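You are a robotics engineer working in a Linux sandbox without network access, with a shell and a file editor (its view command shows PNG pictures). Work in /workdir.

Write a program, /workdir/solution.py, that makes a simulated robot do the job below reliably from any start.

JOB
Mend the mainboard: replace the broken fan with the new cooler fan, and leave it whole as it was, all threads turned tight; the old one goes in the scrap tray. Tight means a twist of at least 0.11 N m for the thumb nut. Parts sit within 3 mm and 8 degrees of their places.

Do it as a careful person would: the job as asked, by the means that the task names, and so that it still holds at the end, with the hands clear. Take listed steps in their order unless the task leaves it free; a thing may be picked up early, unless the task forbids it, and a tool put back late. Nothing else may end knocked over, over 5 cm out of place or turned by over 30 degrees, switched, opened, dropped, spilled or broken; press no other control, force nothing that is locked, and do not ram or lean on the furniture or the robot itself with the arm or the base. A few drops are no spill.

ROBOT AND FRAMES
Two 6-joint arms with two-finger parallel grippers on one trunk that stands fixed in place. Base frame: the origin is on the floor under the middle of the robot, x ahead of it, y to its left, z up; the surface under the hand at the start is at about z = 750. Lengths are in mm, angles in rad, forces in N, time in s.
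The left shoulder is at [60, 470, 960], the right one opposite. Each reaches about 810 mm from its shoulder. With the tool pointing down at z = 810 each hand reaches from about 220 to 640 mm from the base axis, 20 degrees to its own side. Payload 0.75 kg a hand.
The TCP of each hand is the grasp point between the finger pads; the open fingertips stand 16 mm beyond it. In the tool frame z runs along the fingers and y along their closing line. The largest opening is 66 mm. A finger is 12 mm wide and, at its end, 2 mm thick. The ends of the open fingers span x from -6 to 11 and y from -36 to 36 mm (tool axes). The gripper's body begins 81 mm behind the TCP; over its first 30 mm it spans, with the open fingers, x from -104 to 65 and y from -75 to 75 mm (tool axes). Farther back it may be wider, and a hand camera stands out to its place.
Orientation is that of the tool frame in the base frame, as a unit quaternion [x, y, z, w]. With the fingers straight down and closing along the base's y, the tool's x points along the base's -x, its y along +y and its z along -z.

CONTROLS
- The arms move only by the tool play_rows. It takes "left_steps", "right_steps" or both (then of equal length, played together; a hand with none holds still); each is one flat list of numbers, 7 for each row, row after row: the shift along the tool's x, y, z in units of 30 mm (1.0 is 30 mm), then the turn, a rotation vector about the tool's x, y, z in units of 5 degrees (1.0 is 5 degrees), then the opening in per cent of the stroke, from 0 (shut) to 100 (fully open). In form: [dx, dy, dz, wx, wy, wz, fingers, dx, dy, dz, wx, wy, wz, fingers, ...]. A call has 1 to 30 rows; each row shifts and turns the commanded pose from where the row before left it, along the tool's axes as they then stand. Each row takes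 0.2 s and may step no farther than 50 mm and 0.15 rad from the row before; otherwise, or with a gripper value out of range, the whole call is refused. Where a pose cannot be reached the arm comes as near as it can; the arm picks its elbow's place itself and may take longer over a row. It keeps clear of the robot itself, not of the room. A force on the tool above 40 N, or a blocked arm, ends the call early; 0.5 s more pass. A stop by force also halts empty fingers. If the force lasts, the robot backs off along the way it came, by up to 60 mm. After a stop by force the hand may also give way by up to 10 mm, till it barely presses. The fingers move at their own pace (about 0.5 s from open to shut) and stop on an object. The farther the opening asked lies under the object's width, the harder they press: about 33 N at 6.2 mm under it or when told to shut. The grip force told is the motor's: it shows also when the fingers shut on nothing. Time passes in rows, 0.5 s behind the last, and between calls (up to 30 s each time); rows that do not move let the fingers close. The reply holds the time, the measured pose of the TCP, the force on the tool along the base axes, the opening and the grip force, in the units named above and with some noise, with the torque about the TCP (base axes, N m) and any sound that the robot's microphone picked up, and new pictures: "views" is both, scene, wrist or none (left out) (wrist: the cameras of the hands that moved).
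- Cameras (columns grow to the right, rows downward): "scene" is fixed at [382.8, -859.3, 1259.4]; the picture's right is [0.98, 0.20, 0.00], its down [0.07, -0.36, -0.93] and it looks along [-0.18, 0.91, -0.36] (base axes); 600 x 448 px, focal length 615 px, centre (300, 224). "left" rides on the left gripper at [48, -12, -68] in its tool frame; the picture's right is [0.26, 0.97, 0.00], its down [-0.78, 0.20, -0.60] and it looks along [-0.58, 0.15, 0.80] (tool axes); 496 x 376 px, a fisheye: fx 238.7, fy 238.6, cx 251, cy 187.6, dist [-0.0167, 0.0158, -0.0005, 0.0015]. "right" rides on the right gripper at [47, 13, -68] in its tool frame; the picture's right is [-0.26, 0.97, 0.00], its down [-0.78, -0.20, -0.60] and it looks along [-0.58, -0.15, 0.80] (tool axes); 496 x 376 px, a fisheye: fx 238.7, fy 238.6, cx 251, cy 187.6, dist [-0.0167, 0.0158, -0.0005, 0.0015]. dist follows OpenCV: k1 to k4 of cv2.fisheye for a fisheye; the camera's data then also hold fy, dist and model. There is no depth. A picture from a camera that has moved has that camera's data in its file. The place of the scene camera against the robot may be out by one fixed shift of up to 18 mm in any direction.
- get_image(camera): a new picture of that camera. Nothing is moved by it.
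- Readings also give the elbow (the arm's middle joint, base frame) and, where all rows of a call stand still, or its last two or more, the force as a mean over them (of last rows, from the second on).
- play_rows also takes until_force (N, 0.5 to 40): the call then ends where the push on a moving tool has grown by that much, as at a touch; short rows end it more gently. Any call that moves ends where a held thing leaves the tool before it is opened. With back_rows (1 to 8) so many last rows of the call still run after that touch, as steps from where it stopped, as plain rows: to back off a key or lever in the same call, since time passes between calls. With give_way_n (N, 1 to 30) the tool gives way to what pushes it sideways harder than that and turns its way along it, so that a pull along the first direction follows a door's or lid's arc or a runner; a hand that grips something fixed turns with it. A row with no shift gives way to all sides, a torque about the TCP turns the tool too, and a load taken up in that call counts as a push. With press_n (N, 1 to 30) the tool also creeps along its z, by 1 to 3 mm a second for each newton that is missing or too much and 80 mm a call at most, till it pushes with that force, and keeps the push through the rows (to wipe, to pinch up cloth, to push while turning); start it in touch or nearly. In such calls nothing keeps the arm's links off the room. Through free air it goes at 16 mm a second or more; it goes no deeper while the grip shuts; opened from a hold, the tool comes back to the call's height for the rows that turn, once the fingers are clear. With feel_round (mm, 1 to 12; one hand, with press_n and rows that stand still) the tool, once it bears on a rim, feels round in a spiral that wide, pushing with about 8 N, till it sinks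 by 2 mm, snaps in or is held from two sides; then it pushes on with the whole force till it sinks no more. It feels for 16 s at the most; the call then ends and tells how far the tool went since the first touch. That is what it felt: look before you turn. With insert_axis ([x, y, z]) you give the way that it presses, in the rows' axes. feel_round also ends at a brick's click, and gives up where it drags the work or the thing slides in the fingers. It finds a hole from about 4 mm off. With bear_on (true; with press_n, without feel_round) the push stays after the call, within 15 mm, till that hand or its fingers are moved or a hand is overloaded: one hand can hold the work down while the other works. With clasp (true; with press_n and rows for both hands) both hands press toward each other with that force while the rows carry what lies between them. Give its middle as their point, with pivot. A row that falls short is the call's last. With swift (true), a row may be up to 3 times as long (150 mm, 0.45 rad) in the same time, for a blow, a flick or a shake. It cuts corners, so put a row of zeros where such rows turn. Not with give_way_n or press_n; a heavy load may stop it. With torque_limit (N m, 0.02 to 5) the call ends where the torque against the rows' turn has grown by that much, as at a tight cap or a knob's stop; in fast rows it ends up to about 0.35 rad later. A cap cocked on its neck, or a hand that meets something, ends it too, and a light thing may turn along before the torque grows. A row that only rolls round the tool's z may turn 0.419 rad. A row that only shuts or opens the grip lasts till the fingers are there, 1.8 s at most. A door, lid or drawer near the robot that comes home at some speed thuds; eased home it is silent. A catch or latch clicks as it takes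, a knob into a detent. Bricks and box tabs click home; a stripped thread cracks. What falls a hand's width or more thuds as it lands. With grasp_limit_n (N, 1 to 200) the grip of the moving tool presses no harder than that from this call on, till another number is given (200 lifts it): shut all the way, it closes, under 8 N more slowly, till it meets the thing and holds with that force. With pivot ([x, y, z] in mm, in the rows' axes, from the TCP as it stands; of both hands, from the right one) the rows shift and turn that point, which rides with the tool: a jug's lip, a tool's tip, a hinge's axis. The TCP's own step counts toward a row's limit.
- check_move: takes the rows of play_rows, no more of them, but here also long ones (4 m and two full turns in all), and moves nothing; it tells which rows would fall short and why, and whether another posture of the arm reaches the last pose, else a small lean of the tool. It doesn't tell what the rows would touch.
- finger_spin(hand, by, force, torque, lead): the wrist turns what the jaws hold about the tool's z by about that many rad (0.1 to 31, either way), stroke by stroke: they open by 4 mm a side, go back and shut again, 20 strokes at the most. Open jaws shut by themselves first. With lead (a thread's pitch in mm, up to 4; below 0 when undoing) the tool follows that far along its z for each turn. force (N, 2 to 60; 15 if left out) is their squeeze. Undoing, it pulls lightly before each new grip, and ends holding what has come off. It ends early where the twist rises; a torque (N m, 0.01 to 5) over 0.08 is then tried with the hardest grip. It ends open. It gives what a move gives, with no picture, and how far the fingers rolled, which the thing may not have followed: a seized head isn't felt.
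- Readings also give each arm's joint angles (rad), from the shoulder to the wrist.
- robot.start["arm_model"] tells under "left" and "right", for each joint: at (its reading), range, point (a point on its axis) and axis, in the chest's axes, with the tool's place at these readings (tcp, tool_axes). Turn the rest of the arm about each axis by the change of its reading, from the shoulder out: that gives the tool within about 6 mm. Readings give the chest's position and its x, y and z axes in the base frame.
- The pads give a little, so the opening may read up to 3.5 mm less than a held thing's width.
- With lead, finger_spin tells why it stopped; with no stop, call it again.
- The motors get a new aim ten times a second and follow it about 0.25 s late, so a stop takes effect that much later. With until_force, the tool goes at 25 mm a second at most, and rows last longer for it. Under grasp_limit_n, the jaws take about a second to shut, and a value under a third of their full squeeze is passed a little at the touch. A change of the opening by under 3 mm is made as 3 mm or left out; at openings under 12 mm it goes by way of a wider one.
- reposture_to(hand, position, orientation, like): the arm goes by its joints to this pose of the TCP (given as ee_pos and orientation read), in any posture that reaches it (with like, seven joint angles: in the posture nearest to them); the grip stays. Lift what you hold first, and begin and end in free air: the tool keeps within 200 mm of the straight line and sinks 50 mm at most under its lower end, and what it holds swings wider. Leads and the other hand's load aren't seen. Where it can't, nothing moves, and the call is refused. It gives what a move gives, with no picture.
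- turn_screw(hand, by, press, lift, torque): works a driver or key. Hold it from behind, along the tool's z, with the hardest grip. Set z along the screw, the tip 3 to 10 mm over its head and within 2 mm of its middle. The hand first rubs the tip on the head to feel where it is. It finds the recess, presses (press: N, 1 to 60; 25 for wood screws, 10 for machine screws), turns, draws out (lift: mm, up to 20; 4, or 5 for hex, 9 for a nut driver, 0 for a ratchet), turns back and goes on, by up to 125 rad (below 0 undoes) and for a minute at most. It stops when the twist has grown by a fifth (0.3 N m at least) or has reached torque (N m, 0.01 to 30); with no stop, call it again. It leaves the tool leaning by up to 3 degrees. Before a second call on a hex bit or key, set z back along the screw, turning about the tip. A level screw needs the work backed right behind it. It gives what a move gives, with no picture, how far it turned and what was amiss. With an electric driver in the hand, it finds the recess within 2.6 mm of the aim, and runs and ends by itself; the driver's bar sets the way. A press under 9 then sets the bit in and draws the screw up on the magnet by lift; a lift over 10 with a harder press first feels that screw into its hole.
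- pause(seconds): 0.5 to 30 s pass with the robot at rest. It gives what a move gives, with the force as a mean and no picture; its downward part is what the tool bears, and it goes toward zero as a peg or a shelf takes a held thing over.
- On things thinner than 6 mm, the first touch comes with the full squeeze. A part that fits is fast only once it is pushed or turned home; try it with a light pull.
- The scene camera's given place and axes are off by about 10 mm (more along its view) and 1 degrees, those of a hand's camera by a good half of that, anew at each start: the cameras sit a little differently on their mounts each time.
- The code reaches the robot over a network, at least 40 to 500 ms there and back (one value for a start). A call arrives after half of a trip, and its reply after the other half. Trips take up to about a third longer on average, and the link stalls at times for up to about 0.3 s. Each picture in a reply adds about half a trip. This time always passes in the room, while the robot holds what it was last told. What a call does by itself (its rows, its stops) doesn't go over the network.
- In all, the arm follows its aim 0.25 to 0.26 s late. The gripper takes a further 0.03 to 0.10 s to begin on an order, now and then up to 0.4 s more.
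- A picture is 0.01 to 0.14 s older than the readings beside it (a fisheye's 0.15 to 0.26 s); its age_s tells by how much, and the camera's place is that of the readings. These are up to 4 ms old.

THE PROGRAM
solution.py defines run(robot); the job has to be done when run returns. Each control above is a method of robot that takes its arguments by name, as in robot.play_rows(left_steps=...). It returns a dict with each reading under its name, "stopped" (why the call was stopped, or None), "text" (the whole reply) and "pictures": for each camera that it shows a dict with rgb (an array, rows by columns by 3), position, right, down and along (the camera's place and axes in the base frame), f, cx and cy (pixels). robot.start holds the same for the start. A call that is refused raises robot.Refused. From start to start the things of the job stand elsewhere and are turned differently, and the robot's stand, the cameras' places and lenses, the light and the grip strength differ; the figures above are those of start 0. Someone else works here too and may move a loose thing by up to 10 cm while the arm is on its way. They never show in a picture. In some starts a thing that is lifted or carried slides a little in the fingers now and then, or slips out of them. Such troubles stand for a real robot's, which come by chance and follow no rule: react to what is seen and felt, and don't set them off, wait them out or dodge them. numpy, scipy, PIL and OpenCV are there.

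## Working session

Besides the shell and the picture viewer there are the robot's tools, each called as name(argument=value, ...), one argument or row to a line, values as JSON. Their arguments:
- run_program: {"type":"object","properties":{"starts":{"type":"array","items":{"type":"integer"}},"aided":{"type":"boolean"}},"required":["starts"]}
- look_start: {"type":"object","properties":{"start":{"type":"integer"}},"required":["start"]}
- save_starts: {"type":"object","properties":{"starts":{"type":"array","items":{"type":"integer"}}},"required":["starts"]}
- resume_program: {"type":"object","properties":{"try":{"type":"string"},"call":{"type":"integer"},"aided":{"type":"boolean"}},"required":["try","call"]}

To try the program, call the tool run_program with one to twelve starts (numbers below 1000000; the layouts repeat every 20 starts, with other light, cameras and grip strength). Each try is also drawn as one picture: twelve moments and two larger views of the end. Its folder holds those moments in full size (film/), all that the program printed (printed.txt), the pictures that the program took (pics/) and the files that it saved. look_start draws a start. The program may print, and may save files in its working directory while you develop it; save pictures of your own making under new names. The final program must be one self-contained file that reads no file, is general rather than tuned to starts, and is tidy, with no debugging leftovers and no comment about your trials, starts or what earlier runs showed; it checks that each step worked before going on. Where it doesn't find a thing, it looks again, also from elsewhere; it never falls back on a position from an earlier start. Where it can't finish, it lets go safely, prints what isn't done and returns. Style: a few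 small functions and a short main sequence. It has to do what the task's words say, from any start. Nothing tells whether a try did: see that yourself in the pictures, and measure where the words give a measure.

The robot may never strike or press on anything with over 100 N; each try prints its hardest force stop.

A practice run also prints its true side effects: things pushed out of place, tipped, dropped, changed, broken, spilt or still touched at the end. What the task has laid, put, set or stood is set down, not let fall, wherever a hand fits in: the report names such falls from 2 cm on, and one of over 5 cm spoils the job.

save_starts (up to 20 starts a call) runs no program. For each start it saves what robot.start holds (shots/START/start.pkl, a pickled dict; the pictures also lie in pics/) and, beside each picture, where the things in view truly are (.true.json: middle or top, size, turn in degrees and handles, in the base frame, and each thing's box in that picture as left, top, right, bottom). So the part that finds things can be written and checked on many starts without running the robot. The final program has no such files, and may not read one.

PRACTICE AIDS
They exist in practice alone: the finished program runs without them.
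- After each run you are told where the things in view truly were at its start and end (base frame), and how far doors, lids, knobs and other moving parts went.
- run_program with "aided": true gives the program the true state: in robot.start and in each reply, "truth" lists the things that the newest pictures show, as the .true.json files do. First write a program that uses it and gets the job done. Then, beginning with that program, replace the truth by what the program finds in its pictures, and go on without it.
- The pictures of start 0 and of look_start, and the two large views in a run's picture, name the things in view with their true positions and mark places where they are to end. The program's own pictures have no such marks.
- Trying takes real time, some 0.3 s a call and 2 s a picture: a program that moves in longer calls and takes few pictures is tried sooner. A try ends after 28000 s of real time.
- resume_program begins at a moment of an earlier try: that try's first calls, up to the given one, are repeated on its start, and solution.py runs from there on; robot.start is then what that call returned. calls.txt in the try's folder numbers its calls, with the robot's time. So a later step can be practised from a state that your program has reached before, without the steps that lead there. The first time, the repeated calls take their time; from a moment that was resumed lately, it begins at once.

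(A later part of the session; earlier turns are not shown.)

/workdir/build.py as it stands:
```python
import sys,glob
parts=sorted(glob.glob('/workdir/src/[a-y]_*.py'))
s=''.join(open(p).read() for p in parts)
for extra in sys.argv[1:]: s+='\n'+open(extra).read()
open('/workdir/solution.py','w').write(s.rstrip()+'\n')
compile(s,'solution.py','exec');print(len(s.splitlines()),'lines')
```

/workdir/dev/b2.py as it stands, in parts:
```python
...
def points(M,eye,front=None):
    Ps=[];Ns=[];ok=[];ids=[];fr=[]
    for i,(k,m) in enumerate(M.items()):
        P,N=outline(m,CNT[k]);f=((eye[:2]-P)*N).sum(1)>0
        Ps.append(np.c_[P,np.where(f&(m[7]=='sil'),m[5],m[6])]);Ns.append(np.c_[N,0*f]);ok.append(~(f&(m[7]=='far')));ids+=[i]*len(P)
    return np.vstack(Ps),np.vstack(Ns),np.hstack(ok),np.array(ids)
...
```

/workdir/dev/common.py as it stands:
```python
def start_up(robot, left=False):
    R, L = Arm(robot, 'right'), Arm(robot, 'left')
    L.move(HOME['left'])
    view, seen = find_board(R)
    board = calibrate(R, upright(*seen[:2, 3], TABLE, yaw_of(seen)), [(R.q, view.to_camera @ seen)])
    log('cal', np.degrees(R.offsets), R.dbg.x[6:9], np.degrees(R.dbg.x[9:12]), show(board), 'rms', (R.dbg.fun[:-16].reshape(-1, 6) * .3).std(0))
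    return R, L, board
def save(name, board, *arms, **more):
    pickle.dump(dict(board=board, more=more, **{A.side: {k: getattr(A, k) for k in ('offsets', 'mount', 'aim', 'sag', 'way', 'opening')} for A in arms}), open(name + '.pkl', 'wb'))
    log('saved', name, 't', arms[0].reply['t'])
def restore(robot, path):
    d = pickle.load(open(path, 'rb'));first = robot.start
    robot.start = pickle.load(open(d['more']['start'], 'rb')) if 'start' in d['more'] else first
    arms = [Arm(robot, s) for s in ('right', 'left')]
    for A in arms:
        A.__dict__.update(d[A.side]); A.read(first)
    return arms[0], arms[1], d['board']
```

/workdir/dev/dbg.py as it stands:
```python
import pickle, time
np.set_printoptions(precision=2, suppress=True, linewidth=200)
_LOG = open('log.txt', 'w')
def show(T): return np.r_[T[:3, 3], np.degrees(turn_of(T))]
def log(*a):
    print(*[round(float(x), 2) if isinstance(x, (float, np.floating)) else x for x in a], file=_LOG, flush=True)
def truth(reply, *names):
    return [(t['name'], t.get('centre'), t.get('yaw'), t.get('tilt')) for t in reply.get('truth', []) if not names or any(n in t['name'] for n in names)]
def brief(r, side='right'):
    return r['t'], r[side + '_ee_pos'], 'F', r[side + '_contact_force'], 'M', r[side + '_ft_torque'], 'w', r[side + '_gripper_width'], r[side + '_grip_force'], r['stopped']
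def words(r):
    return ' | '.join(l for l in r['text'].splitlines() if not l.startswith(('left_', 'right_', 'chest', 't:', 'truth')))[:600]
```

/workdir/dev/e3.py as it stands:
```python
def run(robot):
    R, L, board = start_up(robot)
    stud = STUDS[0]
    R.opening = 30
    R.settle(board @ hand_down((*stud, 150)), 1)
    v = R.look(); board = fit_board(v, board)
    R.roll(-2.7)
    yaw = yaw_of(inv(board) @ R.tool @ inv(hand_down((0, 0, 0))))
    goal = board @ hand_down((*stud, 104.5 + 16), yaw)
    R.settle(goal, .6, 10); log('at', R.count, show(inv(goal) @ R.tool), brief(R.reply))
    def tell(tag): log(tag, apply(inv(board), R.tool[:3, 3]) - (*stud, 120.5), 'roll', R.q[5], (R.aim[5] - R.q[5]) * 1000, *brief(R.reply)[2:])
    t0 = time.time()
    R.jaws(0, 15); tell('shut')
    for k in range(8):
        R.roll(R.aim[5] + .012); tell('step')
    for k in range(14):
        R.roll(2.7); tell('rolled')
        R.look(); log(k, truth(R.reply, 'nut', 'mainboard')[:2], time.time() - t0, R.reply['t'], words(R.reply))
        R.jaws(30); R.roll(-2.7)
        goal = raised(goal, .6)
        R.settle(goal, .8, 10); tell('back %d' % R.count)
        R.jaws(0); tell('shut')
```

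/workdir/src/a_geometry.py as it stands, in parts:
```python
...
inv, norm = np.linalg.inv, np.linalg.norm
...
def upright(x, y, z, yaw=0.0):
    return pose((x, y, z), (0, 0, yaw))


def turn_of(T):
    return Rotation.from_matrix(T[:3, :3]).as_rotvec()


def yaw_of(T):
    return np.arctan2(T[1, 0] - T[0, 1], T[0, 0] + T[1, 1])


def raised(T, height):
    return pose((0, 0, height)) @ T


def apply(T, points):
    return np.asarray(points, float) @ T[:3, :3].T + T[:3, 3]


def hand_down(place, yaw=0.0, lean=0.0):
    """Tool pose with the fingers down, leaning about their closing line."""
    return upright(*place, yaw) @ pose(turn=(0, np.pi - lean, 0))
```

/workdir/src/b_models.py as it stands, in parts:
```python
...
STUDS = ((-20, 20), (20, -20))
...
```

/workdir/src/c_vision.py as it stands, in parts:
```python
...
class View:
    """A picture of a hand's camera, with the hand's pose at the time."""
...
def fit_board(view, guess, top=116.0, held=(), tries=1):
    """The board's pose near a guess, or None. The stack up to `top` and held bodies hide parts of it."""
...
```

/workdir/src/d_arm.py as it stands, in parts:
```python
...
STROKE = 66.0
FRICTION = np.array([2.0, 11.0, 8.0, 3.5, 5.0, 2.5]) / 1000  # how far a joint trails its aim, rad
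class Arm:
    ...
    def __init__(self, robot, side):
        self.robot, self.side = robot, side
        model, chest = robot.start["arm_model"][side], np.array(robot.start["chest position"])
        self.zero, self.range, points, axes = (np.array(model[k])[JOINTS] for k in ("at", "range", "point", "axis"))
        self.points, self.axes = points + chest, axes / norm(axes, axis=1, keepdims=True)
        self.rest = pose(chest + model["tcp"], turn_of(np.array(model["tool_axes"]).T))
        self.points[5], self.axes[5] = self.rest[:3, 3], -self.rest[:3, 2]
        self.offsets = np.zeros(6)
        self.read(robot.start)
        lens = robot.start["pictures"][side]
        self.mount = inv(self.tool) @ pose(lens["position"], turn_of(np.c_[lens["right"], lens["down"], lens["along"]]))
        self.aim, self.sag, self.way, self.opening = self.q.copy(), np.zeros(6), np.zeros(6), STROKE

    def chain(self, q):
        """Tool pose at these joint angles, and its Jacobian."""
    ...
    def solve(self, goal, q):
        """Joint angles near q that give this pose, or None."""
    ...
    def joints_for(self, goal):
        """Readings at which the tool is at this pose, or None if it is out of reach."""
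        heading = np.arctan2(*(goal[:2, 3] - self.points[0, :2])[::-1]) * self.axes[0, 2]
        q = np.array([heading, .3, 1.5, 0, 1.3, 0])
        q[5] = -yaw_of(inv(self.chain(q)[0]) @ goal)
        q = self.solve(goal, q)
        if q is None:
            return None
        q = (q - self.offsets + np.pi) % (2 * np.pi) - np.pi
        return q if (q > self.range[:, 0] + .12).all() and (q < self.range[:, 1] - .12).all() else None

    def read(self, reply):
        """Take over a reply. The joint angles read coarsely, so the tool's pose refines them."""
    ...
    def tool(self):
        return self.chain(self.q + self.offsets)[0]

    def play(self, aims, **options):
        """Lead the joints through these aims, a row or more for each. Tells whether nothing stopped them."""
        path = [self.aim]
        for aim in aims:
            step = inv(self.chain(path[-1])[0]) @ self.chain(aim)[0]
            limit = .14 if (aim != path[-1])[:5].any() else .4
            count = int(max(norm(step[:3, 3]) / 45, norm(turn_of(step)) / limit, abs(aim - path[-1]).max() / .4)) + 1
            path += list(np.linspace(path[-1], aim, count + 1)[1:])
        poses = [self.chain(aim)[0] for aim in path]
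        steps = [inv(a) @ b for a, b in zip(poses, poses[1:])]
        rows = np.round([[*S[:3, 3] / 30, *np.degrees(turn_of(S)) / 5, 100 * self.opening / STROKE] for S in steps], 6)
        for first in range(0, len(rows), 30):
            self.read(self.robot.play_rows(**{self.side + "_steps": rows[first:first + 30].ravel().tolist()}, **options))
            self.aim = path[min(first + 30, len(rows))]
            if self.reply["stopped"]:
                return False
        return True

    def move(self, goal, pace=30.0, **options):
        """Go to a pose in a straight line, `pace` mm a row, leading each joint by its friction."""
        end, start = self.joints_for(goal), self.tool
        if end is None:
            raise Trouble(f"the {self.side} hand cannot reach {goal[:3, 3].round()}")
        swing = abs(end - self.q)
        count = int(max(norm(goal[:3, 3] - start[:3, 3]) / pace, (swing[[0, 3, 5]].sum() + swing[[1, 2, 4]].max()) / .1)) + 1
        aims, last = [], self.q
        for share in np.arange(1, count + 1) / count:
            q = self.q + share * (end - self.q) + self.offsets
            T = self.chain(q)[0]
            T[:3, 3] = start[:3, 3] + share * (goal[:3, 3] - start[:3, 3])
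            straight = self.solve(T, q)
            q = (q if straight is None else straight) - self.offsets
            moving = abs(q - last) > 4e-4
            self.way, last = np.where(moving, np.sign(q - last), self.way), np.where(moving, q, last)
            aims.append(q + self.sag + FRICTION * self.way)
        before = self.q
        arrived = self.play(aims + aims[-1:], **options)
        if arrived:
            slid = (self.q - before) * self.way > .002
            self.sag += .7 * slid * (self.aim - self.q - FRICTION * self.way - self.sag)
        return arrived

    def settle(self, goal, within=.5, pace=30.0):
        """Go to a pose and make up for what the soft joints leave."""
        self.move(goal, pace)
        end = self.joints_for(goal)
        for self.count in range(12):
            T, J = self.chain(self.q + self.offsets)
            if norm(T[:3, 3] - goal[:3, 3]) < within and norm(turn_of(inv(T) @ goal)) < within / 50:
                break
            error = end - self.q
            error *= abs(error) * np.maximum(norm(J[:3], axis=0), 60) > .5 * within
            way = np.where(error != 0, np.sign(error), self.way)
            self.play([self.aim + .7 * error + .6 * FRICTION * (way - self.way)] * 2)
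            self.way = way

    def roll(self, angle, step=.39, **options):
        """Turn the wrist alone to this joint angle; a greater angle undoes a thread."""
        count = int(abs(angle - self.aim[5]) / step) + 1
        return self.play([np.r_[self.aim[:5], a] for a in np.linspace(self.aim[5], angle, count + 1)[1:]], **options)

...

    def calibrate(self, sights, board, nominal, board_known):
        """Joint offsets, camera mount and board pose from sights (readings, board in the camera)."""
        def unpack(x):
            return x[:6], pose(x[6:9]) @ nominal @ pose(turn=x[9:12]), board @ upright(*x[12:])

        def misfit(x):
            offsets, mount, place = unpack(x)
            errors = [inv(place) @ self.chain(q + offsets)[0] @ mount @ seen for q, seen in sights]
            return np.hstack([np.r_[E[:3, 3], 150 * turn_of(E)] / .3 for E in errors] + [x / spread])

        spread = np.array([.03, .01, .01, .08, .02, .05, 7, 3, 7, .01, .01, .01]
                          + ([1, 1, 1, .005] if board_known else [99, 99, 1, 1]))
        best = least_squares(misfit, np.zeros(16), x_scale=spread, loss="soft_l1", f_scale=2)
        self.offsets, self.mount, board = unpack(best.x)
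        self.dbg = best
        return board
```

run_program(
  starts=[0],
  aided=true,
)

```text
start 0: the program crashed; ended at 80 s after 20 calls; force stops 0; side effects: none; picture: runs/010_start0/film.png
truly, at the start (base frame, mm): mainboard middle [288.0, -144.0, 805.0], turned -90.0 degrees; cooler fan middle [345.0, 142.0, 757.0], turned -86.0 degrees; air duct middle [288.0, -144.0, 820.0], turned -90.0 degrees; dust filter middle [288.0, -144.0, 831.0], turned -90.0 degrees; fan grille middle [288.0, -144.0, 840.0], turned -90.0 degrees; brass spacer middle [268.0, -124.0, 849.0], turned -90.0 degrees; brass spacer middle [308.0, -164.0, 849.0], turned -90.0 degrees; thumb nut middle [268.0, -124.0, 860.0], turned -90.0 degrees; thumb nut middle [308.0, -164.0, 860.0], turned -90.0 degrees; broken fan middle [288.0, -144.0, 805.0], turned -90.0 degrees; scrap top [265.0, 242.0, 754.0], turned 133.0 degrees; hard drive middle [492.0, -35.0, 760.0], turned -88.0 degrees; cross screwdriver middle [435.0, -455.0, 765.0], turned -86.0 degrees; usb stick middle [500.0, -470.0, 754.0], turned -80.0 degrees; dock erase button middle [559.0, -475.0, 777.0], slid to -0.0 (shut 0.0, open 2.0); patch lead middle [502.0, 159.0, 753.0]
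truly, at the end (base frame, mm): mainboard middle [288.0, -144.0, 805.0], turned -90.0 degrees; cooler fan middle [345.0, 142.0, 757.0], turned -86.0 degrees; air duct middle [288.0, -144.0, 820.0], turned -90.0 degrees; dust filter middle [288.0, -144.0, 831.0], turned -90.0 degrees; fan grille middle [288.0, -144.0, 840.0], turned -90.0 degrees; brass spacer middle [268.0, -124.0, 849.0], turned -90.0 degrees; brass spacer middle [308.0, -164.0, 849.0], turned -90.0 degrees; thumb nut middle [268.0, -124.0, 860.0], turned -90.0 degrees; thumb nut middle [308.0, -164.0, 860.0], turned -90.0 degrees; broken fan middle [288.0, -144.0, 805.0], turned -90.0 degrees; scrap top [265.0, 242.0, 754.0], turned 133.0 degrees; steel parts dish middle [490.0, 335.0, 771.0], turned -90.0 degrees; scrap tray middle [265.0, 242.0, 765.0], turned 133.0 degrees; paper ball middle [588.0, 412.0, 768.0]; patch lead middle [502.0, 159.0, 753.0]; cross screwdriver middle [435.0, -455.0, 765.0], turned -86.0 degrees
truly, parts that move: dock erase button slides from 0 (shut) to 2 (open) mm: -0 at the start, -0 to -0 on the way, -0 at the end
Traceback (most recent call last):
  File "solution.py", line 466, in run
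    R, L, board = start_up(robot)
                  ~~~~~~~~^^^^^^^
  File "solution.py", line 451, in start_up
    board = calibrate(R, upright(*seen[:2, 3], TABLE, yaw_of(seen)), [(R.q, view.to_camera @ seen)])
  File "solution.py", line 422, in calibrate
    arm.move(goal)
    ~~~~~~~~^^^^^^
  File "solution.py", line 334, in move
    arrived = self.play(aims + aims[-1:], **options)
  File "solution.py", line 310, in play
    self.read(self.robot.play_rows(**{self.side + "_steps": rows[first:first + 30].ravel().tolist()}, **options))
              ~~~~~~~~~~~~~~~~~~~~^^^^^^^^^^^^^^^^^^^^^^^^^^^^^^^^^^^^^^^^^^^^^^^^^^^^^^^^^^^^^^^^^^^^^^^^^^^^^^
Refused: row 1 steps farther than a row can; nothing moved
```

```bash
cd /workdir; d=$(ls -d runs/* | tail -1); cut -c1-220 $d/log.txt | grep -v ^sight
```

```text
(no output)
```

```bash
cd /workdir; tail -3 runs/010_start0/log.txt; tail -3 runs/010_start0/calls.txt; cat > dev/e4.py <<'EOF'
def run(robot):
    def t(name, rows):
        try:
            r = robot.play_rows(right_steps=rows); log(name, 'ok', r['right_ee_pos'], r['right_joint angles'][-1])
        except robot.Refused as e: log(name, 'refused', e)
    a = np.degrees(1) / 5
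    for v in (.1, .12, .13, .14, .149):
        t('y%.3f' % v, [0, 0, 0, 0, v * a, 0, 100]); t('y-%.3f' % v, [0, 0, 0, 0, -v * a, 0, 100])
    t('roll .39', [0, 0, 0, 0, 0, .39 * a, 100])
    t('roll -.39', [0, 0, 0, 0, 0, -.39 * a, 100])
    t('0 roll -.39', [0, 0, 0, 0, 0, 0, 100, 0, 0, 0, 0, 0, -.39 * a, 100])
    t('0 roll .39 + z', [0, 0, 0, 0, 0, 0, 100, 0, 0, .01, 0, 0, .39 * a, 100])
    t('49', [49 / 30, 0, 0, 0, 0, 0, 100]); t('-49', [-49 / 30, 0, 0, 0, 0, 0, 100])
    t('both', [44 / 30, 0, 0, 0, .139 * a, 0, 100]); t('both', [-44 / 30, 0, 0, 0, -.139 * a, 0, 100])
    log(robot.check_move(right_steps=[0, 0, 0, 0, 0, 0, 100]))
    log(robot.check_move(right_steps=[-30, 0, 0, 0, 0, 0, 100]))
EOF
python3 build.py dev/dbg.py dev/e4.py
```

```text
sight [ 273.83 -228.25  919.36] 0.17 19 None
sight [ 166.64 -261.37  910.76] 0.84 0 [ -37.01 -128.03   20.4     2.82   -7.75  -58.17]
sight [ 182.9  -330.02  913.53] 0.15 19 None
17 73.6 s play_rows
18 78.0 s play_rows
19 78.8 s play_rows
462 lines
```

run_program(
  starts=[0],
  aided=true,
)

```text
start 0: the program ran to its end; ended at 15 s after 20 calls; force stops 0; side effects: none; picture: runs/011_start0/film.png
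truly, at the start (base frame, mm): mainboard middle [288.0, -144.0, 805.0], turned -90.0 degrees; cooler fan middle [345.0, 142.0, 757.0], turned -86.0 degrees; air duct middle [288.0, -144.0, 820.0], turned -90.0 degrees; dust filter middle [288.0, -144.0, 831.0], turned -90.0 degrees; fan grille middle [288.0, -144.0, 840.0], turned -90.0 degrees; brass spacer middle [268.0, -124.0, 849.0], turned -90.0 degrees; brass spacer middle [308.0, -164.0, 849.0], turned -90.0 degrees; thumb nut middle [268.0, -124.0, 860.0], turned -90.0 degrees; thumb nut middle [308.0, -164.0, 860.0], turned -90.0 degrees; broken fan middle [288.0, -144.0, 805.0], turned -90.0 degrees; scrap top [265.0, 242.0, 754.0], turned 133.0 degrees; hard drive middle [492.0, -35.0, 760.0], turned -88.0 degrees; cross screwdriver middle [435.0, -455.0, 765.0], turned -86.0 degrees; usb stick middle [500.0, -470.0, 754.0], turned -80.0 degrees; dock erase button middle [559.0, -475.0, 777.0], slid to -0.0 (shut 0.0, open 2.0); patch lead middle [502.0, 159.0, 753.0]
truly, at the end (base frame, mm): mainboard middle [288.0, -144.0, 805.0], turned -90.0 degrees; cooler fan middle [345.0, 142.0, 757.0], turned -86.0 degrees; air duct middle [288.0, -144.0, 820.0], turned -90.0 degrees; dust filter middle [288.0, -144.0, 831.0], turned -90.0 degrees; fan grille middle [288.0, -144.0, 840.0], turned -90.0 degrees; brass spacer middle [268.0, -124.0, 849.0], turned -90.0 degrees; brass spacer middle [308.0, -164.0, 849.0], turned -90.0 degrees; thumb nut middle [268.0, -124.0, 860.0], turned -90.0 degrees; thumb nut middle [308.0, -164.0, 860.0], turned -90.0 degrees; broken fan middle [288.0, -144.0, 805.0], turned -90.0 degrees; scrap top [265.0, 242.0, 754.0], turned 133.0 degrees; cross screwdriver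 middle [435.0, -455.0, 765.0], turned -86.0 degrees; hard drive middle [492.0, -35.0, 760.0], turned -88.0 degrees; usb stick middle [500.0, -470.0, 754.0], turned -80.0 degrees; dock erase button middle [559.0, -475.0, 777.0], slid to -0.0 (shut 0.0, open 2.0); dock test button middle [559.0, -430.0, 777.0], slid to -0.0 (shut 0.0, open 2.0)
truly, parts that move: dock erase button slides from 0 (shut) to 2 (open) mm: -0 at the start, -0 to -0 on the way, -0 at the end; dock test button slides from 0 (shut) to 2 (open) mm: -0 at the start, -0 to -0 on the way, -0 at the end
```

```bash
cd /workdir; d=$(ls -d runs/* | tail -1); cut -c1-700 $d/log.txt
```

```text
y0.100 ok [392.3, -469.6, 1034.8] 0.0
y-0.100 ok [396.8, -469.9, 1033.8] 0.0
y0.120 ok [392.6, -469.9, 1034.7] 0.0
y-0.120 ok [396.4, -469.9, 1032.8] 0.0
y0.130 ok [392.6, -470.1, 1034.6] 0.0
y-0.130 ok [396.7, -469.8, 1033.2] 0.0
y0.140 ok [393.3, -469.3, 1034.4] 0.0
y-0.140 ok [396.4, -469.5, 1032.8] 0.0
y0.149 ok [392.4, -469.5, 1034.1] 0.0
y-0.149 ok [396.8, -469.6, 1033.1] 0.0
roll .39 ok [396.0, -469.6, 1032.0] 0.38
roll -.39 ok [395.1, -469.7, 1032.0] 0.01
0 roll -.39 ok [395.1, -469.8, 1032.1] -0.38
0 roll .39 + z ok [395.6, -470.0, 1032.1] -0.0
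49 ok [348.1, -470.3, 1034.7] -0.01
-49 ok [391.3, -469.8, 1032.3] -0.0
both ok [355.2, -468.9, 1035.0] 0.01
both ok [390.3, -468.8, 1029.9] 0.01
{'stopped': None, 'text': 'every row is in reach', 'every row is in reach': '', 'truth': [{'name': 'mainboard', 'centre': [288.0, -144.0, 805.0], 'size': [200.0, 190.0, 111.0], 'yaw': -90.0, 'tilt': 0, 'foot_top_z': [750.0, 861.0]}, {'name': 'cooler fan', 'centre': [345.0, 142.0, 757.0], 'size': [50.0, 50.0, 15.0], 'yaw': -86.0, 'tilt': 0, 'foot_top_z': [750.0, 765.0]}, {'name': 'air duct', 'centre': [288.0, -144.0, 820.0], 'size': [50.0, 50.0, 14.0], 'yaw': -90.0, 'tilt': 0, 'foot_top_z': [813.0, 827.0]}, {'name': 'dust filter', 'centre': [288.0, -144.0, 831.0], 'size': [50.0, 50.0, 9.0], 'yaw': -90.0, 'tilt': 0, 'foot_top_z': [827.0, 836.0]}, {'name': 'fan grille', 'centre': [288.0, -144.0
{'stopped': None, 'text': 'right hand would fall short: row 1 (row 1: the arm is stretched; short by 694.0 mm and 0.0 rad; no clear posture reaches the last pose from here)', 'right hand would fall short': 'row 1 (row 1: the arm is stretched; short by 694.0 mm and 0.0 rad; no clear posture reaches the last pose from here)', 'truth': [{'name': 'mainboard', 'centre': [288.0, -144.0, 805.0], 'size': [200.0, 190.0, 111.0], 'yaw': -90.0, 'tilt': 0, 'foot_top_z': [750.0, 861.0]}, {'name': 'cooler fan', 'centre': [345.0, 142.0, 757.0], 'size': [50.0, 50.0, 15.0], 'yaw': -86.0, 'tilt': 0, 'foot_top_z': [750.0, 765.0]}, {'name': 'air duct', 'centre': [288.0, -144.0, 820.0], 'size': [50.0, 50.0, 14.0]
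```

```bash
cd /workdir; python3 - <<'EOF'
p='src/d_arm.py';s=open(p).read()
s=s.replace('''        self.points[5], self.axes[5] = self.rest[:3, 3], -self.rest[:3, 2]
''','''        self.handed = np.sign(self.axes[5] @ self.rest[:3, 2])
        self.points[5], self.axes[5] = self.rest[:3, 3], self.handed * self.rest[:3, 2]
''').replace("q[5] = -yaw_of(inv(self.chain(q)[0]) @ goal)","q[5] = self.handed * yaw_of(inv(self.chain(q)[0]) @ goal)")
s=s.replace("a greater angle undoes a thread","the right hand tightens toward greater ones")
open(p,'w').write(s)
p='dev/e3.py';s=open(p).read()
s=s.replace('R.roll(-2.7)','R.roll(X)').replace('R.roll(2.7)','R.roll(-2.7)').replace('R.roll(X)','R.roll(2.7)').replace('R.aim[5] + .012','R.aim[5] - .012')
open(p,'w').write(s)
EOF
python3 build.py dev/dbg.py dev/common.py dev/e3.py
```

```text
487 lines
```

run_program(
  starts=[0],
  aided=true,
)

```text
start 0: the program ran to its end; ended at 308 s after 187 calls; force stops 0; side effects: mb nut is still touched; picture: runs/012_start0/film.png
truly, at the start (base frame, mm): mainboard middle [288.0, -144.0, 805.0], turned -90.0 degrees; cooler fan middle [345.0, 142.0, 757.0], turned -86.0 degrees; air duct middle [288.0, -144.0, 820.0], turned -90.0 degrees; dust filter middle [288.0, -144.0, 831.0], turned -90.0 degrees; fan grille middle [288.0, -144.0, 840.0], turned -90.0 degrees; brass spacer middle [268.0, -124.0, 849.0], turned -90.0 degrees; brass spacer middle [308.0, -164.0, 849.0], turned -90.0 degrees; thumb nut middle [268.0, -124.0, 860.0], turned -90.0 degrees; thumb nut middle [308.0, -164.0, 860.0], turned -90.0 degrees; broken fan middle [288.0, -144.0, 805.0], turned -90.0 degrees; scrap top [265.0, 242.0, 754.0], turned 133.0 degrees; hard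 drive middle [492.0, -35.0, 760.0], turned -88.0 degrees; cross screwdriver middle [435.0, -455.0, 765.0], turned -86.0 degrees; usb stick middle [500.0, -470.0, 754.0], turned -80.0 degrees; dock erase button middle [559.0, -475.0, 777.0], slid to -0.0 (shut 0.0, open 2.0); patch lead middle [502.0, 159.0, 753.0]
truly, at the end (base frame, mm): mainboard middle [286.0, -144.0, 805.0], turned -89.0 degrees; cooler fan middle [345.0, 142.0, 757.0], turned -86.0 degrees; air duct middle [286.0, -144.0, 820.0], turned -89.0 degrees; dust filter middle [286.0, -144.0, 831.0], turned -89.0 degrees; fan grille middle [286.0, -144.0, 840.0], turned -89.0 degrees; brass spacer middle [265.0, -125.0, 849.0], turned -89.0 degrees; brass spacer middle [306.0, -164.0, 849.0], turned -89.0 degrees; thumb nut middle [266.0, -124.0, 864.0], turned 146.0 degrees; thumb nut middle [306.0, -164.0, 860.0], turned -89.0 degrees; broken fan middle [286.0, -144.0, 805.0], turned -89.0 degrees; scrap top [265.0, 242.0, 754.0], turned 133.0 degrees; hard drive middle [493.0, -166.0, 760.0], turned -91.0 degrees; hard drive middle [492.0, -35.0, 760.0], turned -88.0 degrees; steel parts dish middle [490.0, 335.0, 771.0], turned -90.0 degrees; scrap tray middle [265.0, 242.0, 765.0], turned 133.0 degrees; hard drive middle [492.0, -295.0, 760.0], turned -89.0 degrees
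truly, parts that move: dock erase button slides from 0 (shut) to 2 (open) mm: -0 at the start, -0 to -0 on the way, -0 at the end
```

```bash
cd /workdir; d=$(ls -d runs/* | tail -1); cut -c1-220 $d/log.txt | grep -v ^sight
```

```text
cal [ 0.    0.11  0.14 -2.   -1.25 -2.98] [-2.97  0.62  0.48] [-0.01 -0.02 -0.18] [ 294.46 -148.43  749.15    0.      0.     -0.12] rms [0.21 0.33 0.23 0.34 0.42 0.1 ]
at 4 [-0.04 -0.42  0.39  0.08  0.01  0.2 ] (74.6, [267.7, -127.9, 871.1], 'F', [3.7, 4.6, -0.7], 'M', [0.07, -0.1, 0.02], 'w', 30.0, 0.1, None)
shut [-0.31 -0.71 -1.57] roll 2.7 -5.12 F [3.3, 4.3, 0.1] M [-0.02, -0.14, 0.06] w 17.2 12.4 None
step [-0.2  -0.82 -1.58] roll 2.7 -15.58 F [3.1, 1.6, -0.8] M [0.11, -0.14, -0.01] w 17.2 12.9 None
step [-0.23 -0.89 -1.58] roll 2.69 -16.23 F [1.9, 1.8, -0.2] M [-0.06, 0.15, -0.07] w 17.2 12.4 None
step [-0.19 -0.99 -1.6 ] roll 2.68 -18.73 F [4.5, 5.1, 0.5] M [-0.09, 0.11, -0.13] w 17.2 12.8 None
step [-0.14 -0.95 -1.52] roll 2.66 -11.74 F [1.9, 2.1, 0.7] M [0.11, -0.21, -0.03] w 17.2 12.4 None
step [-0.18 -0.93 -1.53] roll 2.66 -19.82 F [3.4, 2.0, -0.3] M [-0.14, 0.1, -0.12] w 17.2 12.8 None
step [ 0.02 -1.06 -1.55] roll 2.65 -23.98 F [3.6, 5.8, -0.3] M [-0.14, 0.12, -0.12] w 17.2 12.6 None
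step [-0.09 -1.22 -1.58] roll 2.63 -18.75 F [3.1, 4.0, 0.6] M [0.12, 0.02, -0.13] w 17.2 13.3 None
step [-0.17 -1.38 -1.68] roll 2.62 -21.12 F [2.7, 3.3, -0.3] M [-0.07, 0.13, -0.13] w 17.2 12.2 None
rolled [-3.62 -2.3  -0.44] roll -2.68 -16.68 F [1.4, 2.1, 4.1] M [-0.17, 0.12, -0.02] w 16.8 15.5 None
0 [('mainboard', [286.0, -145.0, 805.0], -89.0, 0), ('thumb nut', [265.0, -126.0, 860.0], -161.0, 0)] 33.16 86.7 right joints allow a turn about the tool's z of: [5.76, -0.349]
back 11 [-0.63 -0.81 -0.01] roll 2.7 -6.67 F [0.8, 3.3, 0.8] M [0.13, -0.02, -0.02] w 29.8 0.1 None
shut [-1.98 -1.38 -0.87] roll 2.7 -7.03 F [0.2, 1.6, 0.4] M [0.01, -0.04, -0.03] w 17.0 12.3 None
rolled [-2.1  -1.61 -0.32] roll -2.68 -18.98 F [-0.1, -1.8, 4.3] M [0.05, -0.09, 0.01] w 16.8 16.2 None
1 [('mainboard', [286.0, -145.0, 805.0], -89.0, 0), ('thumb nut', [265.0, -126.0, 861.0], 143.0, 0)] 57.73 109.9 right joints allow a turn about the tool's z of: [5.76, -0.349]
back 2 [ 0.44 -0.15  1.12] roll 2.7 -13.64 F [4.4, 8.3, -3.3] M [0.09, -0.15, 0.0] w 29.8 0.0 None
shut [-2.09  0.58  1.09] roll 2.7 -9.52 F [3.0, 7.1, -0.2] M [0.04, -0.04, 0.03] w 16.8 16.5 None
rolled [-0.38 -0.18  1.69] roll -2.69 -13.39 F [2.9, 6.7, 0.7] M [0.19, -0.11, -0.03] w 16.8 15.1 None
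2 [('mainboard', [286.0, -145.0, 805.0], -89.0, 0), ('thumb nut', [265.0, -126.0, 862.0], 86.0, 0)] 75.14 123.3 right joints allow a turn about the tool's z of: [5.76, -0.349]
back 3 [-0.63  0.21  1.47] roll 2.7 -6.85 F [3.0, 6.1, 0.3] M [-0.12, 0.15, -0.05] w 29.6 0.0 None
shut [-1.86  1.05  0.95] roll 2.7 -6.1 F [2.8, 7.0, 1.5] M [-0.2, 0.14, 0.09] w 17.0 11.6 None
rolled [-0.86 -0.65  1.12] roll -2.68 -18.89 F [-0.6, -1.1, -4.3] M [0.22, -0.1, -0.05] w 16.8 15.5 None
3 [('mainboard', [286.0, -145.0, 805.0], -89.0, 0), ('thumb nut', [265.0, -126.0, 862.0], 22.0, 0)] 94.38 137.7 right joints allow a turn about the tool's z of: [5.76, -0.349]
back 7 [ 0.1  -0.23  2.13] roll 2.7 -8.56 F [1.5, 2.8, -1.9] M [-0.16, 0.14, -0.05] w 29.6 0.1 None
shut [-2.12  0.85  2.31] roll 2.71 -10.48 F [-1.0, 1.7, 0.3] M [0.05, 0.08, -0.05] w 16.8 12.7 None
rolled [-0.89 -0.88  2.26] roll -2.68 -17.01 F [-0.3, 1.9, -0.6] M [0.03, -0.1, -0.01] w 16.8 12.5 None
4 [('mainboard', [286.0, -145.0, 805.0], -89.0, 0), ('thumb nut', [265.0, -126.0, 863.0], -43.0, 0)] 119.52 156.2 right joints allow a turn about the tool's z of: [5.76, -0.349]
back 6 [0.19 0.06 3.44] roll 2.7 -6.43 F [4.9, 7.5, -3.1] M [0.18, -0.08, 0.01] w 29.8 0.0 None
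shut [-2.24  0.58  3.32] roll 2.7 -5.92 F [1.5, 4.4, -0.6] M [0.04, -0.01, 0.01] w 16.8 12.4 None
rolled [-0.92 -0.96  3.74] roll -2.69 -13.44 F [3.2, 5.3, 0.5] M [0.04, -0.15, 0.01] w 16.8 12.3 None
5 [('mainboard', [286.0, -145.0, 805.0], -89.0, 0), ('thumb nut', [265.0, -126.0, 863.0], -101.0, 0)] 146.7 173.6 right joints allow a turn about the tool's z of: [5.76, -0.349]
back 6 [-0.38 -0.04  3.32] roll 2.7 -6.07 F [1.4, 0.6, -3.8] M [0.2, -0.02, -0.01] w 29.8 0.1 None
shut [-2.29 -0.07  3.57] roll 2.71 -11.7 F [-2.5, -1.5, 0.0] M [0.18, 0.03, -0.03] w 16.8 12.4 None
rolled [-1.47 -1.05  3.84] roll -2.69 -8.61 F [-3.2, -2.6, 0.6] M [-0.13, 0.0, 0.04] w 16.8 12.1 None
6 [('mainboard', [286.0, -145.0, 805.0], -89.0, 0), ('thumb nut', [265.0, -126.0, 864.0], -159.0, 0)] 169.98 191.1 right joints allow a turn about the tool's z of: [5.76, -0.349]
back 1 [-0.3  -0.1   3.85] roll 2.71 -11.2 F [-0.8, -2.8, 0.0] M [-0.19, 0.04, 0.06] w 29.8 0.1 None
shut [-2.24  1.37  4.42] roll 2.71 -12.39 F [-0.5, -0.4, 1.5] M [-0.13, 0.12, 0.01] w 16.8 12.8 None
rolled [-0.75 -0.07  4.67] roll -2.68 -16.6 F [-1.4, -3.2, 0.2] M [-0.07, 0.17, -0.05] w 16.8 12.9 None
7 [('mainboard', [286.0, -145.0, 805.0], -89.0, 0), ('thumb nut', [265.0, -125.0, 864.0], 140.0, 1)] 192.44 203.6 right joints allow a turn about the tool's z of: [5.76, -0.349]
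back 0 [0.09 0.35 4.23] roll 2.7 -11.59 F [-3.8, -7.1, -0.4] M [0.18, -0.02, -0.04] w 29.8 0.0 None
shut [-1.62  1.83  4.53] roll 2.7 -10.7 F [-3.2, -2.9, 0.9] M [-0.05, 0.14, -0.07] w 16.6 15.9 None
rolled [-0.12 -0.11  3.97] roll -2.69 -11.65 F [-3.3, -4.3, -0.8] M [0.06, -0.12, 0.02] w 16.8 16.3 None
8 [('mainboard', [286.0, -145.0, 805.0], -89.0, 0), ('thumb nut', [266.0, -126.0, 864.0], 78.0, 1)] 210.4 215.3 right joints allow a turn about the tool's z of: [5.76, -0.349]
back 9 [ 0.   -0.01  5.13] roll 2.7 -8.78 F [-3.1, -4.9, -0.6] M [0.18, -0.07, -0.04] w 29.6 0.0 None
shut [-1.61  1.87  5.92] roll 2.71 -11.87 F [-4.6, -4.6, 0.0] M [0.19, 0.01, -0.04] w 16.8 12.8 None
rolled [-0.68 -0.31  5.54] roll -2.68 -16.14 F [-3.8, -4.2, 1.5] M [-0.17, 0.16, -0.05] w 16.8 12.3 None
9 [('mainboard', [286.0, -145.0, 805.0], -89.0, 0), ('thumb nut', [266.0, -125.0, 864.0], 21.0, 1)] 234.4 235.7 right joints allow a turn about the tool's z of: [5.76, -0.349]
back 2 [-0.1   0.69  6.39] roll 2.7 -5.02 F [-3.7, -4.7, -2.2] M [0.15, -0.08, 0.0] w 29.8 0.1 None
shut [-1.79  2.1   6.76] roll 2.7 -6.91 F [-0.6, -1.5, 0.0] M [-0.02, 0.07, -0.04] w 16.8 12.9 None
rolled [-0.21  0.91  6.61] roll -2.69 -8.49 F [-2.6, -3.9, -0.4] M [-0.15, 0.04, -0.01] w 16.8 13.5 None
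10 [('mainboard', [286.0, -145.0, 805.0], -89.0, 0), ('thumb nut', [266.0, -125.0, 864.0], -37.0, 0)] 251.62 249.1 right joints allow a turn about the tool's z of: [5.76, -0.349]
back 3 [-0.03 -0.19  6.49] roll 2.7 -8.31 F [-1.6, -2.4, -4.3] M [0.11, -0.14, 0.04] w 29.8 0.1 None
shut [-1.65  1.41  6.83] roll 2.7 -6.27 F [-1.9, -1.5, 0.0] M [0.16, -0.11, 0.01] w 16.8 13.0 None
rolled [-0.25  0.53  6.95] roll -2.69 -11.75 F [1.7, 3.4, 0.0] M [-0.21, 0.03, 0.03] w 16.8 12.7 None
11 [('mainboard', [286.0, -145.0, 805.0], -89.0, 0), ('thumb nut', [266.0, -125.0, 865.0], -99.0, 0)] 267.88 263.4 right joints allow a turn about the tool's z of: [5.76, -0.349]
back 3 [-0.58 -0.13  7.56] roll 2.7 -11.7 F [-2.7, -5.7, 0.2] M [-0.16, 0.16, 0.0] w 29.8 0.0 None
shut [-1.76  2.44  7.73] roll 2.7 -12.01 F [-4.1, -5.8, -0.3] M [0.13, -0.12, 0.01] w 16.8 12.2 None
rolled [-0.15  0.86  7.35] roll -2.68 -15.42 F [-5.6, -7.6, 2.6] M [-0.04, -0.08, 0.04] w 16.8 13.1 None
12 [('mainboard', [286.0, -144.0, 805.0], -89.0, 0), ('thumb nut', [266.0, -124.0, 864.0], -159.0, 0)] 289.78 277.6 right joints allow a turn about the tool's z of: [5.76, -0.349]
back 4 [-0.59  0.28  7.69] roll 2.7 -12.56 F [5.5, 7.5, -2.2] M [0.16, -0.02, -0.03] w 29.8 0.0 None
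shut [-1.89  0.45  7.85] roll 2.7 -12.68 F [4.5, 7.5, -0.2] M [0.0, 0.04, -0.01] w 16.8 12.8 None
rolled [-1.03 -0.23  8.08] roll -2.68 -15.63 F [4.2, 7.8, -0.7] M [-0.06, 0.07, -0.02] w 16.8 12.5 None
13 [('mainboard', [286.0, -144.0, 805.0], -89.0, 0), ('thumb nut', [265.0, -125.0, 865.0], 145.0, 0)] 306.74 293.2 right joints allow a turn about the tool's z of: [5.76, -0.349]
back 8 [0.22 0.2  7.83] roll 2.7 -8.67 F [0.0, 0.1, -2.9] M [0.19, -0.08, -0.02] w 29.8 0.0 None
shut [-1.74  0.2   8.17] roll 2.7 -7.92 F [-0.1, 1.1, -0.4] M [-0.01, -0.04, 0.02] w 17.2 12.8 None
```

```bash
cd /workdir; python3 - <<'EOF'
p='src/d_arm.py';s=open(p).read()
a=s.index("    def play(self");b=s.index("    def move(")
s=s[:a]+'''    def play(self, aims, openings=None, **options):
        """Lead the joints through these aims, a row or more for each. Tells whether nothing stopped them."""
        path, rows = [self.aim], []
        for aim, self.opening in zip(aims, openings or [self.opening] * len(aims)):
            step = inv(self.chain(path[-1])[0]) @ self.chain(aim)[0]
            limit = .14 if (aim != path[-1])[:5].any() else .41
            count = int(max(norm(step[:3, 3]) / 45, norm(turn_of(step)) / limit, abs(aim - path[-1]).max() / .41)) + 1
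            for q in np.linspace(path[-1], aim, count + 1)[1:]:
                step = inv(self.chain(path[-1])[0]) @ self.chain(q)[0]
                rows.append([*step[:3, 3] / 30, *np.degrees(turn_of(step)) / 5, 100 * self.opening / STROKE])
                path.append(q)
        for first in range(0, len(rows), 30):
            steps = {self.side + "_steps": np.round(rows[first:first + 30], 6).ravel().tolist()}
            self.read(self.robot.play_rows(**steps, **options))
            self.aim = path[min(first + 30, len(rows))]
            if self.reply["stopped"]:
                log('STOP', self.reply["stopped"])
                return False
        return True

'''+s[b:]
a=s.index("    def roll(self");b=s.index("    def calibrate(")
s=s[:a]+'''    def eased(self, roll=None):
        """The aim that leaves no pull on the joints, so that they stay put; with the wrist turned to `roll`."""
        aim = self.aim - FRICTION * self.way
        self.way = np.zeros(6)
        return aim if roll is None else np.r_[aim[:5], roll]

    def jaws(self, opening, **options):
        aim = self.eased()
        self.play([aim, aim], [self.opening, opening], **options)

    def look(self):
        self.play([self.eased()], views="wrist")
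        return View(self.reply["pictures"][self.side], self.tool, self.mount, self.width)

'''+s[b:]
s=s.replace("def settle(self, goal, within=.5, pace=30.0):","def settle(self, goal, within=1.0, pace=30.0):")
open(p,'w').write(s)
EOF
cat >> dev/common.py <<'EOF'
SHOTS = []
def shot(A, tag, **more):
    v = A.look()
    SHOTS.append(dict(tag=tag, pic=v.lens, tool=v.tool, mount=A.mount, width=A.width, truth=A.reply.get('truth'), **more))
    return v
def dump(): pickle.dump(SHOTS, open('shots.pkl', 'wb'))
EOF
cat > dev/e5.py <<'EOF'
def run(robot):
    try: main(robot)
    finally: dump()
def main(robot):
    t0 = time.time()
    R, L, board = start_up(robot)
    def tell(tag, ref=None): log(tag, apply(inv(board), R.tool[:3, 3]), *brief(R.reply)[2:], 't', R.reply['t'], time.time() - t0)
    def see(tag, top=116, held=()):
        nonlocal board
        v = shot(R, tag, board=board); b = fit_board(v, board, top, held, 5)
        if b is not None:
            d = show(inv(board) @ b); board = upright(*b[:2, 3], board[2, 3], yaw_of(b)); SHOTS[-1]['board'] = b
        log(tag, 'see', v.share, d if b is not None else None)
    def park(name, grip_z, spot, width):
        here = R.tool
        high = hand_down((*spot, here[2, 3]))
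        R.move(high)
        goal = hand_down((*spot, board[2, 3] + grip_z))
        R.move(raised(goal, 15)); shot(R, name + ' over table'); R.settle(raised(goal, -.5), 1.5, 6); tell('down')
        R.jaws(min(66, width + 14)); R.move(raised(goal, 30)); shot(R, name + ' on table'); log(truth(R.reply, name.split()[0])); R.move(high)
    bx, by = board[:2, 3]
    spots = [(260 + 40 * i, by - 135) for i in range(4)] + [(255 + 75 * (i % 2), by - 200 - 85 * (i // 2)) for i in range(4)]
    for stud in STUDS:
        R.opening = 30
        R.move(board @ hand_down((*stud, 145))); see('nut above')
        R.play([R.eased(2.75)])
        yaw = yaw_of(inv(board) @ R.tool @ inv(hand_down((0, 0, 0))))
        goal = board @ hand_down((*stud, 106 + 16), yaw)
        R.settle(goal, .7, 10); tell('at %d' % R.count)
        R.play([R.eased()], grasp_limit_n=15)
        for k in range(8):
            a = R.aim + np.linalg.solve(R.chain(R.q)[1], [0, 0, .6, 0, 0, 0]); b = np.r_[a[:5], -2.75]
            R.play([a, a, b], [30, 0, 0]); tell('stroke')
            if k < 7: R.play([b, a], [30, 30])
        R.move(raised(R.tool, 15), 4); tell('lifted'); see('nut held')
        R.move(board @ hand_down((*stud, 140))); see('nut held')
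        park('nut', 16 + 3, spots.pop(0), 18)
    for stud in STUDS:
        R.opening = 27
        R.move(board @ hand_down((*stud, 145))); see('spacer above')
        R.settle(board @ hand_down((*stud, 93.6 + 2.5 + 16)), .7, 10); tell('at %d' % R.count)
        R.jaws(0); tell('shut'); see('spacer gripped')
        R.move(raised(R.tool, 24), 4); tell('lifted'); see('spacer held')
        park('spacer', 16 + 2.5, spots.pop(0), 13)
    for name, foot in (('grille', 85.6), ('filter', 76.6), ('duct', 62.6), ('broken', 47.6)):
        R.opening = 66
        R.move(board @ hand_down((0, 0, 140))); see(name + ' above')
        R.settle(board @ hand_down((0, 0, foot + 2.5 + 16)), .7, 10); tell('at %d' % R.count)
        R.jaws(0); tell('shut'); see(name + ' gripped')
        R.move(raised(R.tool, 117 - foot), 4); tell('lifted'); see(name + ' held'); log(truth(R.reply, 'mainb', name))
        park(name, 16 + 2.5, spots.pop(0), 50)
    R.move(board @ hand_down((0, 0, 140))); see('empty')
    R.move(board @ hand_down((-40, 0, 140))); see('empty')
    R.move(hand_down((bx, by - 200, 900), lean=-.2)); shot(R, 'all')
    save('end', board, R, L, start=None)
EOF
python3 build.py dev/dbg.py dev/common.py dev/e5.py
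```

```text
529 lines
```

run_program(
  starts=[0,21,25],
  aided=true,
)

```text
start 0: the program ran to its end; ended at 494 s after 261 calls; force stops 0; side effects: none; picture: runs/013_start0/film.png
truly, at the start (base frame, mm): mainboard middle [288.0, -144.0, 805.0], turned -90.0 degrees; cooler fan middle [345.0, 142.0, 757.0], turned -86.0 degrees; air duct middle [288.0, -144.0, 820.0], turned -90.0 degrees; dust filter middle [288.0, -144.0, 831.0], turned -90.0 degrees; fan grille middle [288.0, -144.0, 840.0], turned -90.0 degrees; brass spacer middle [268.0, -124.0, 849.0], turned -90.0 degrees; brass spacer middle [308.0, -164.0, 849.0], turned -90.0 degrees; thumb nut middle [268.0, -124.0, 860.0], turned -90.0 degrees; thumb nut middle [308.0, -164.0, 860.0], turned -90.0 degrees; broken fan middle [288.0, -144.0, 805.0], turned -90.0 degrees; scrap top [265.0, 242.0, 754.0], turned 133.0 degrees; hard drive middle [492.0, -35.0, 760.0], turned -88.0 degrees; cross screwdriver middle [435.0, -455.0, 765.0], turned -86.0 degrees; usb stick middle [500.0, -470.0, 754.0], turned -80.0 degrees; dock erase button middle [559.0, -475.0, 777.0], slid to -0.0 (shut 0.0, open 2.0); patch lead middle [502.0, 159.0, 753.0]
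truly, at the end (base frame, mm): mainboard middle [287.0, -145.0, 805.0], turned -89.0 degrees; cooler fan middle [345.0, 142.0, 757.0], turned -86.0 degrees; air duct middle [252.0, -430.0, 757.0], turned -90.0 degrees; dust filter middle [326.0, -345.0, 754.0], turned -90.0 degrees; fan grille middle [250.0, -345.0, 754.0], turned -90.0 degrees; brass spacer middle [335.0, -281.0, 755.0], turned -90.0 degrees; brass spacer middle [375.0, -280.0, 755.0], turned -90.0 degrees; thumb nut middle [256.0, -280.0, 756.0], turned 46.0 degrees; thumb nut middle [295.0, -279.0, 756.0], turned 15.0 degrees; broken fan middle [325.0, -429.0, 757.0], turned -90.0 degrees; scrap top [265.0, 242.0, 754.0], turned 133.0 degrees; cross screwdriver middle [435.0, -455.0, 765.0], turned -86.0 degrees; hard drive middle [492.0, -295.0, 760.0], turned -89.0 degrees; usb stick middle [500.0, -470.0, 754.0], turned -80.0 degrees; steel parts dish middle [490.0, 335.0, 771.0], turned -90.0 degrees; dock clone button middle [559.0, -385.0, 777.0], slid to -0.0 (shut 0.0, open 2.0)
truly, parts that move: dock erase button slides from 0 (shut) to 2 (open) mm: -0 at the start, -0 to -0 on the way, -0 at the end; dock clone button slides from 0 (shut) to 2 (open) mm: -0 at the start, -0 to -0 on the way, -0 at the end; dock test button slides from 0 (shut) to 2 (open) mm: -0 at the start, -0 to -0 on the way, -0 at the end

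start 21: the program ran to its end; ended at 514 s after 246 calls; force stops 0; side effects: none; picture: runs/013_start21/film.png
truly, at the start (base frame, mm): mainboard middle [326.0, -135.0, 805.0], turned -95.0 degrees; cooler fan middle [387.0, 30.0, 757.0], turned -86.0 degrees; air duct middle [326.0, -135.0, 820.0], turned -95.0 degrees; dust filter middle [326.0, -135.0, 831.0], turned -95.0 degrees; fan grille middle [326.0, -135.0, 840.0], turned -95.0 degrees; brass spacer middle [308.0, -113.0, 849.0], turned -95.0 degrees; brass spacer middle [344.0, -157.0, 849.0], turned -95.0 degrees; thumb nut middle [308.0, -113.0, 860.0], turned -95.0 degrees; thumb nut middle [344.0, -157.0, 860.0], turned -95.0 degrees; broken fan middle [326.0, -135.0, 805.0], turned -95.0 degrees; scrap top [340.0, 185.0, 754.0], turned -92.0 degrees; scrap tray middle [340.0, 185.0, 765.0], turned -92.0 degrees; patch lead middle [553.0, 59.0, 753.0]; hard drive middle [542.0, -135.0, 760.0], turned -89.0 degrees; hard drive middle [542.0, -395.0, 760.0], turned -89.0 degrees; hard drive middle [543.0, -266.0, 760.0], turned -91.0 degrees
truly, at the end (base frame, mm): mainboard middle [326.0, -135.0, 805.0], turned -95.0 degrees; cooler fan middle [387.0, 30.0, 757.0], turned -86.0 degrees; air duct middle [258.0, -420.0, 757.0], turned -91.0 degrees; dust filter middle [333.0, -335.0, 754.0], turned -91.0 degrees; fan grille middle [259.0, -334.0, 754.0], turned -91.0 degrees; brass spacer middle [344.0, -269.0, 755.0], turned -91.0 degrees; brass spacer middle [383.0, -271.0, 755.0], turned -90.0 degrees; thumb nut middle [264.0, -271.0, 756.0], turned 33.0 degrees; thumb nut middle [302.0, -271.0, 756.0], turned 45.0 degrees; broken fan middle [333.0, -421.0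, 757.0], turned -90.0 degrees; scrap top [340.0, 185.0, 754.0], turned -92.0 degrees; hard drive middle [542.0, -395.0, 760.0], turned -89.0 degrees; hard drive middle [543.0, -266.0, 760.0], turned -91.0 degrees; cross screwdriver middle [485.0, -555.0, 765.0], turned -86.0 degrees; scrap tray middle [340.0, 185.0, 765.0], turned -92.0 degrees; hard drive middle [542.0, -135.0, 760.0], turned -89.0 degrees
truly, parts that move: dock clone button slides from 0 (shut) to 2 (open) mm: -0 at the start, -0 to -0 on the way, -0 at the end; dock test button slides from 0 (shut) to 2 (open) mm: -0 at the start, -0 to -0 on the way, -0 at the end

start 25: the program ran to its end; ended at 522 s after 231 calls; force stops 0; side effects: none; picture: runs/013_start25/film.png
truly, at the start (base frame, mm): mainboard middle [396.0, -343.0, 805.0], turned -96.0 degrees; cooler fan middle [406.0, -118.0, 757.0], turned -76.0 degrees; air duct middle [396.0, -343.0, 820.0], turned -96.0 degrees; dust filter middle [396.0, -343.0, 831.0], turned -96.0 degrees; fan grille middle [396.0, -343.0, 840.0], turned -96.0 degrees; brass spacer middle [378.0, -321.0, 849.0], turned -96.0 degrees; brass spacer middle [413.0, -365.0, 849.0], turned -96.0 degrees; thumb nut middle [378.0, -321.0, 860.0], turned -96.0 degrees; thumb nut middle [413.0, -365.0, 860.0], turned -96.0 degrees; broken fan middle [396.0, -343.0, 805.0], turned -96.0 degrees; scrap top [413.0, 64.0, 754.0], turned 71.0 degrees; scrap tray middle [413.0, 64.0, 765.0], turned 71.0 degrees; case screw middle [572.0, 123.0, 768.0], turned 10.0 degrees; patch lead middle [602.0, -41.0, 753.0]; hard drive middle [593.0, -366.0, 760.0], turned -91.0 degrees; steel parts dish middle [590.0, 135.0, 771.0], turned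 -90.0 degrees
truly, at the end (base frame, mm): mainboard middle [392.0, -343.0, 805.0], turned -95.0 degrees; cooler fan middle [406.0, -118.0, 757.0], turned -76.0 degrees; air duct middle [258.0, -629.0, 757.0], turned -90.0 degrees; dust filter middle [330.0, -544.0, 754.0], turned -89.0 degrees; fan grille middle [255.0, -543.0, 754.0], turned -89.0 degrees; brass spacer middle [338.0, -480.0, 755.0], turned -89.0 degrees; brass spacer middle [381.0, -478.0, 755.0], turned -90.0 degrees; thumb nut middle [259.0, -480.0, 756.0], turned 47.0 degrees; thumb nut middle [297.0, -478.0, 756.0], turned 73.0 degrees; broken fan middle [332.0, -629.0, 757.0], turned -89.0 degrees; scrap top [413.0, 64.0, 754.0], turned 71.0 degrees; cross screwdriver middle [535.0, -655.0, 765.0], turned -86.0 degrees; hard drive middle [592.0, -495.0, 760.0], turned -89.0 degrees; usb stick middle [600.0, -670.0, 754.0], turned -80.0 degrees; dock clone button middle [659.0, -585.0, 777.0], slid to -0.0 (shut 0.0, open 2.0); hard drive middle [593.0, -366.0, 760.0], turned -91.0 degrees
truly, parts that move: label print button slides from 0 (shut) to 2 (open) mm: -0 at the start, -0 to -0 on the way, -0 at the end; dock clone button slides from 0 (shut) to 2 (open) mm: -0 at the start, -0 to -0 on the way, -0 at the end; dock test button slides from 0 (shut) to 2 (open) mm: -0 at the start, -0 to -0 on the way, -0 at the end
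```

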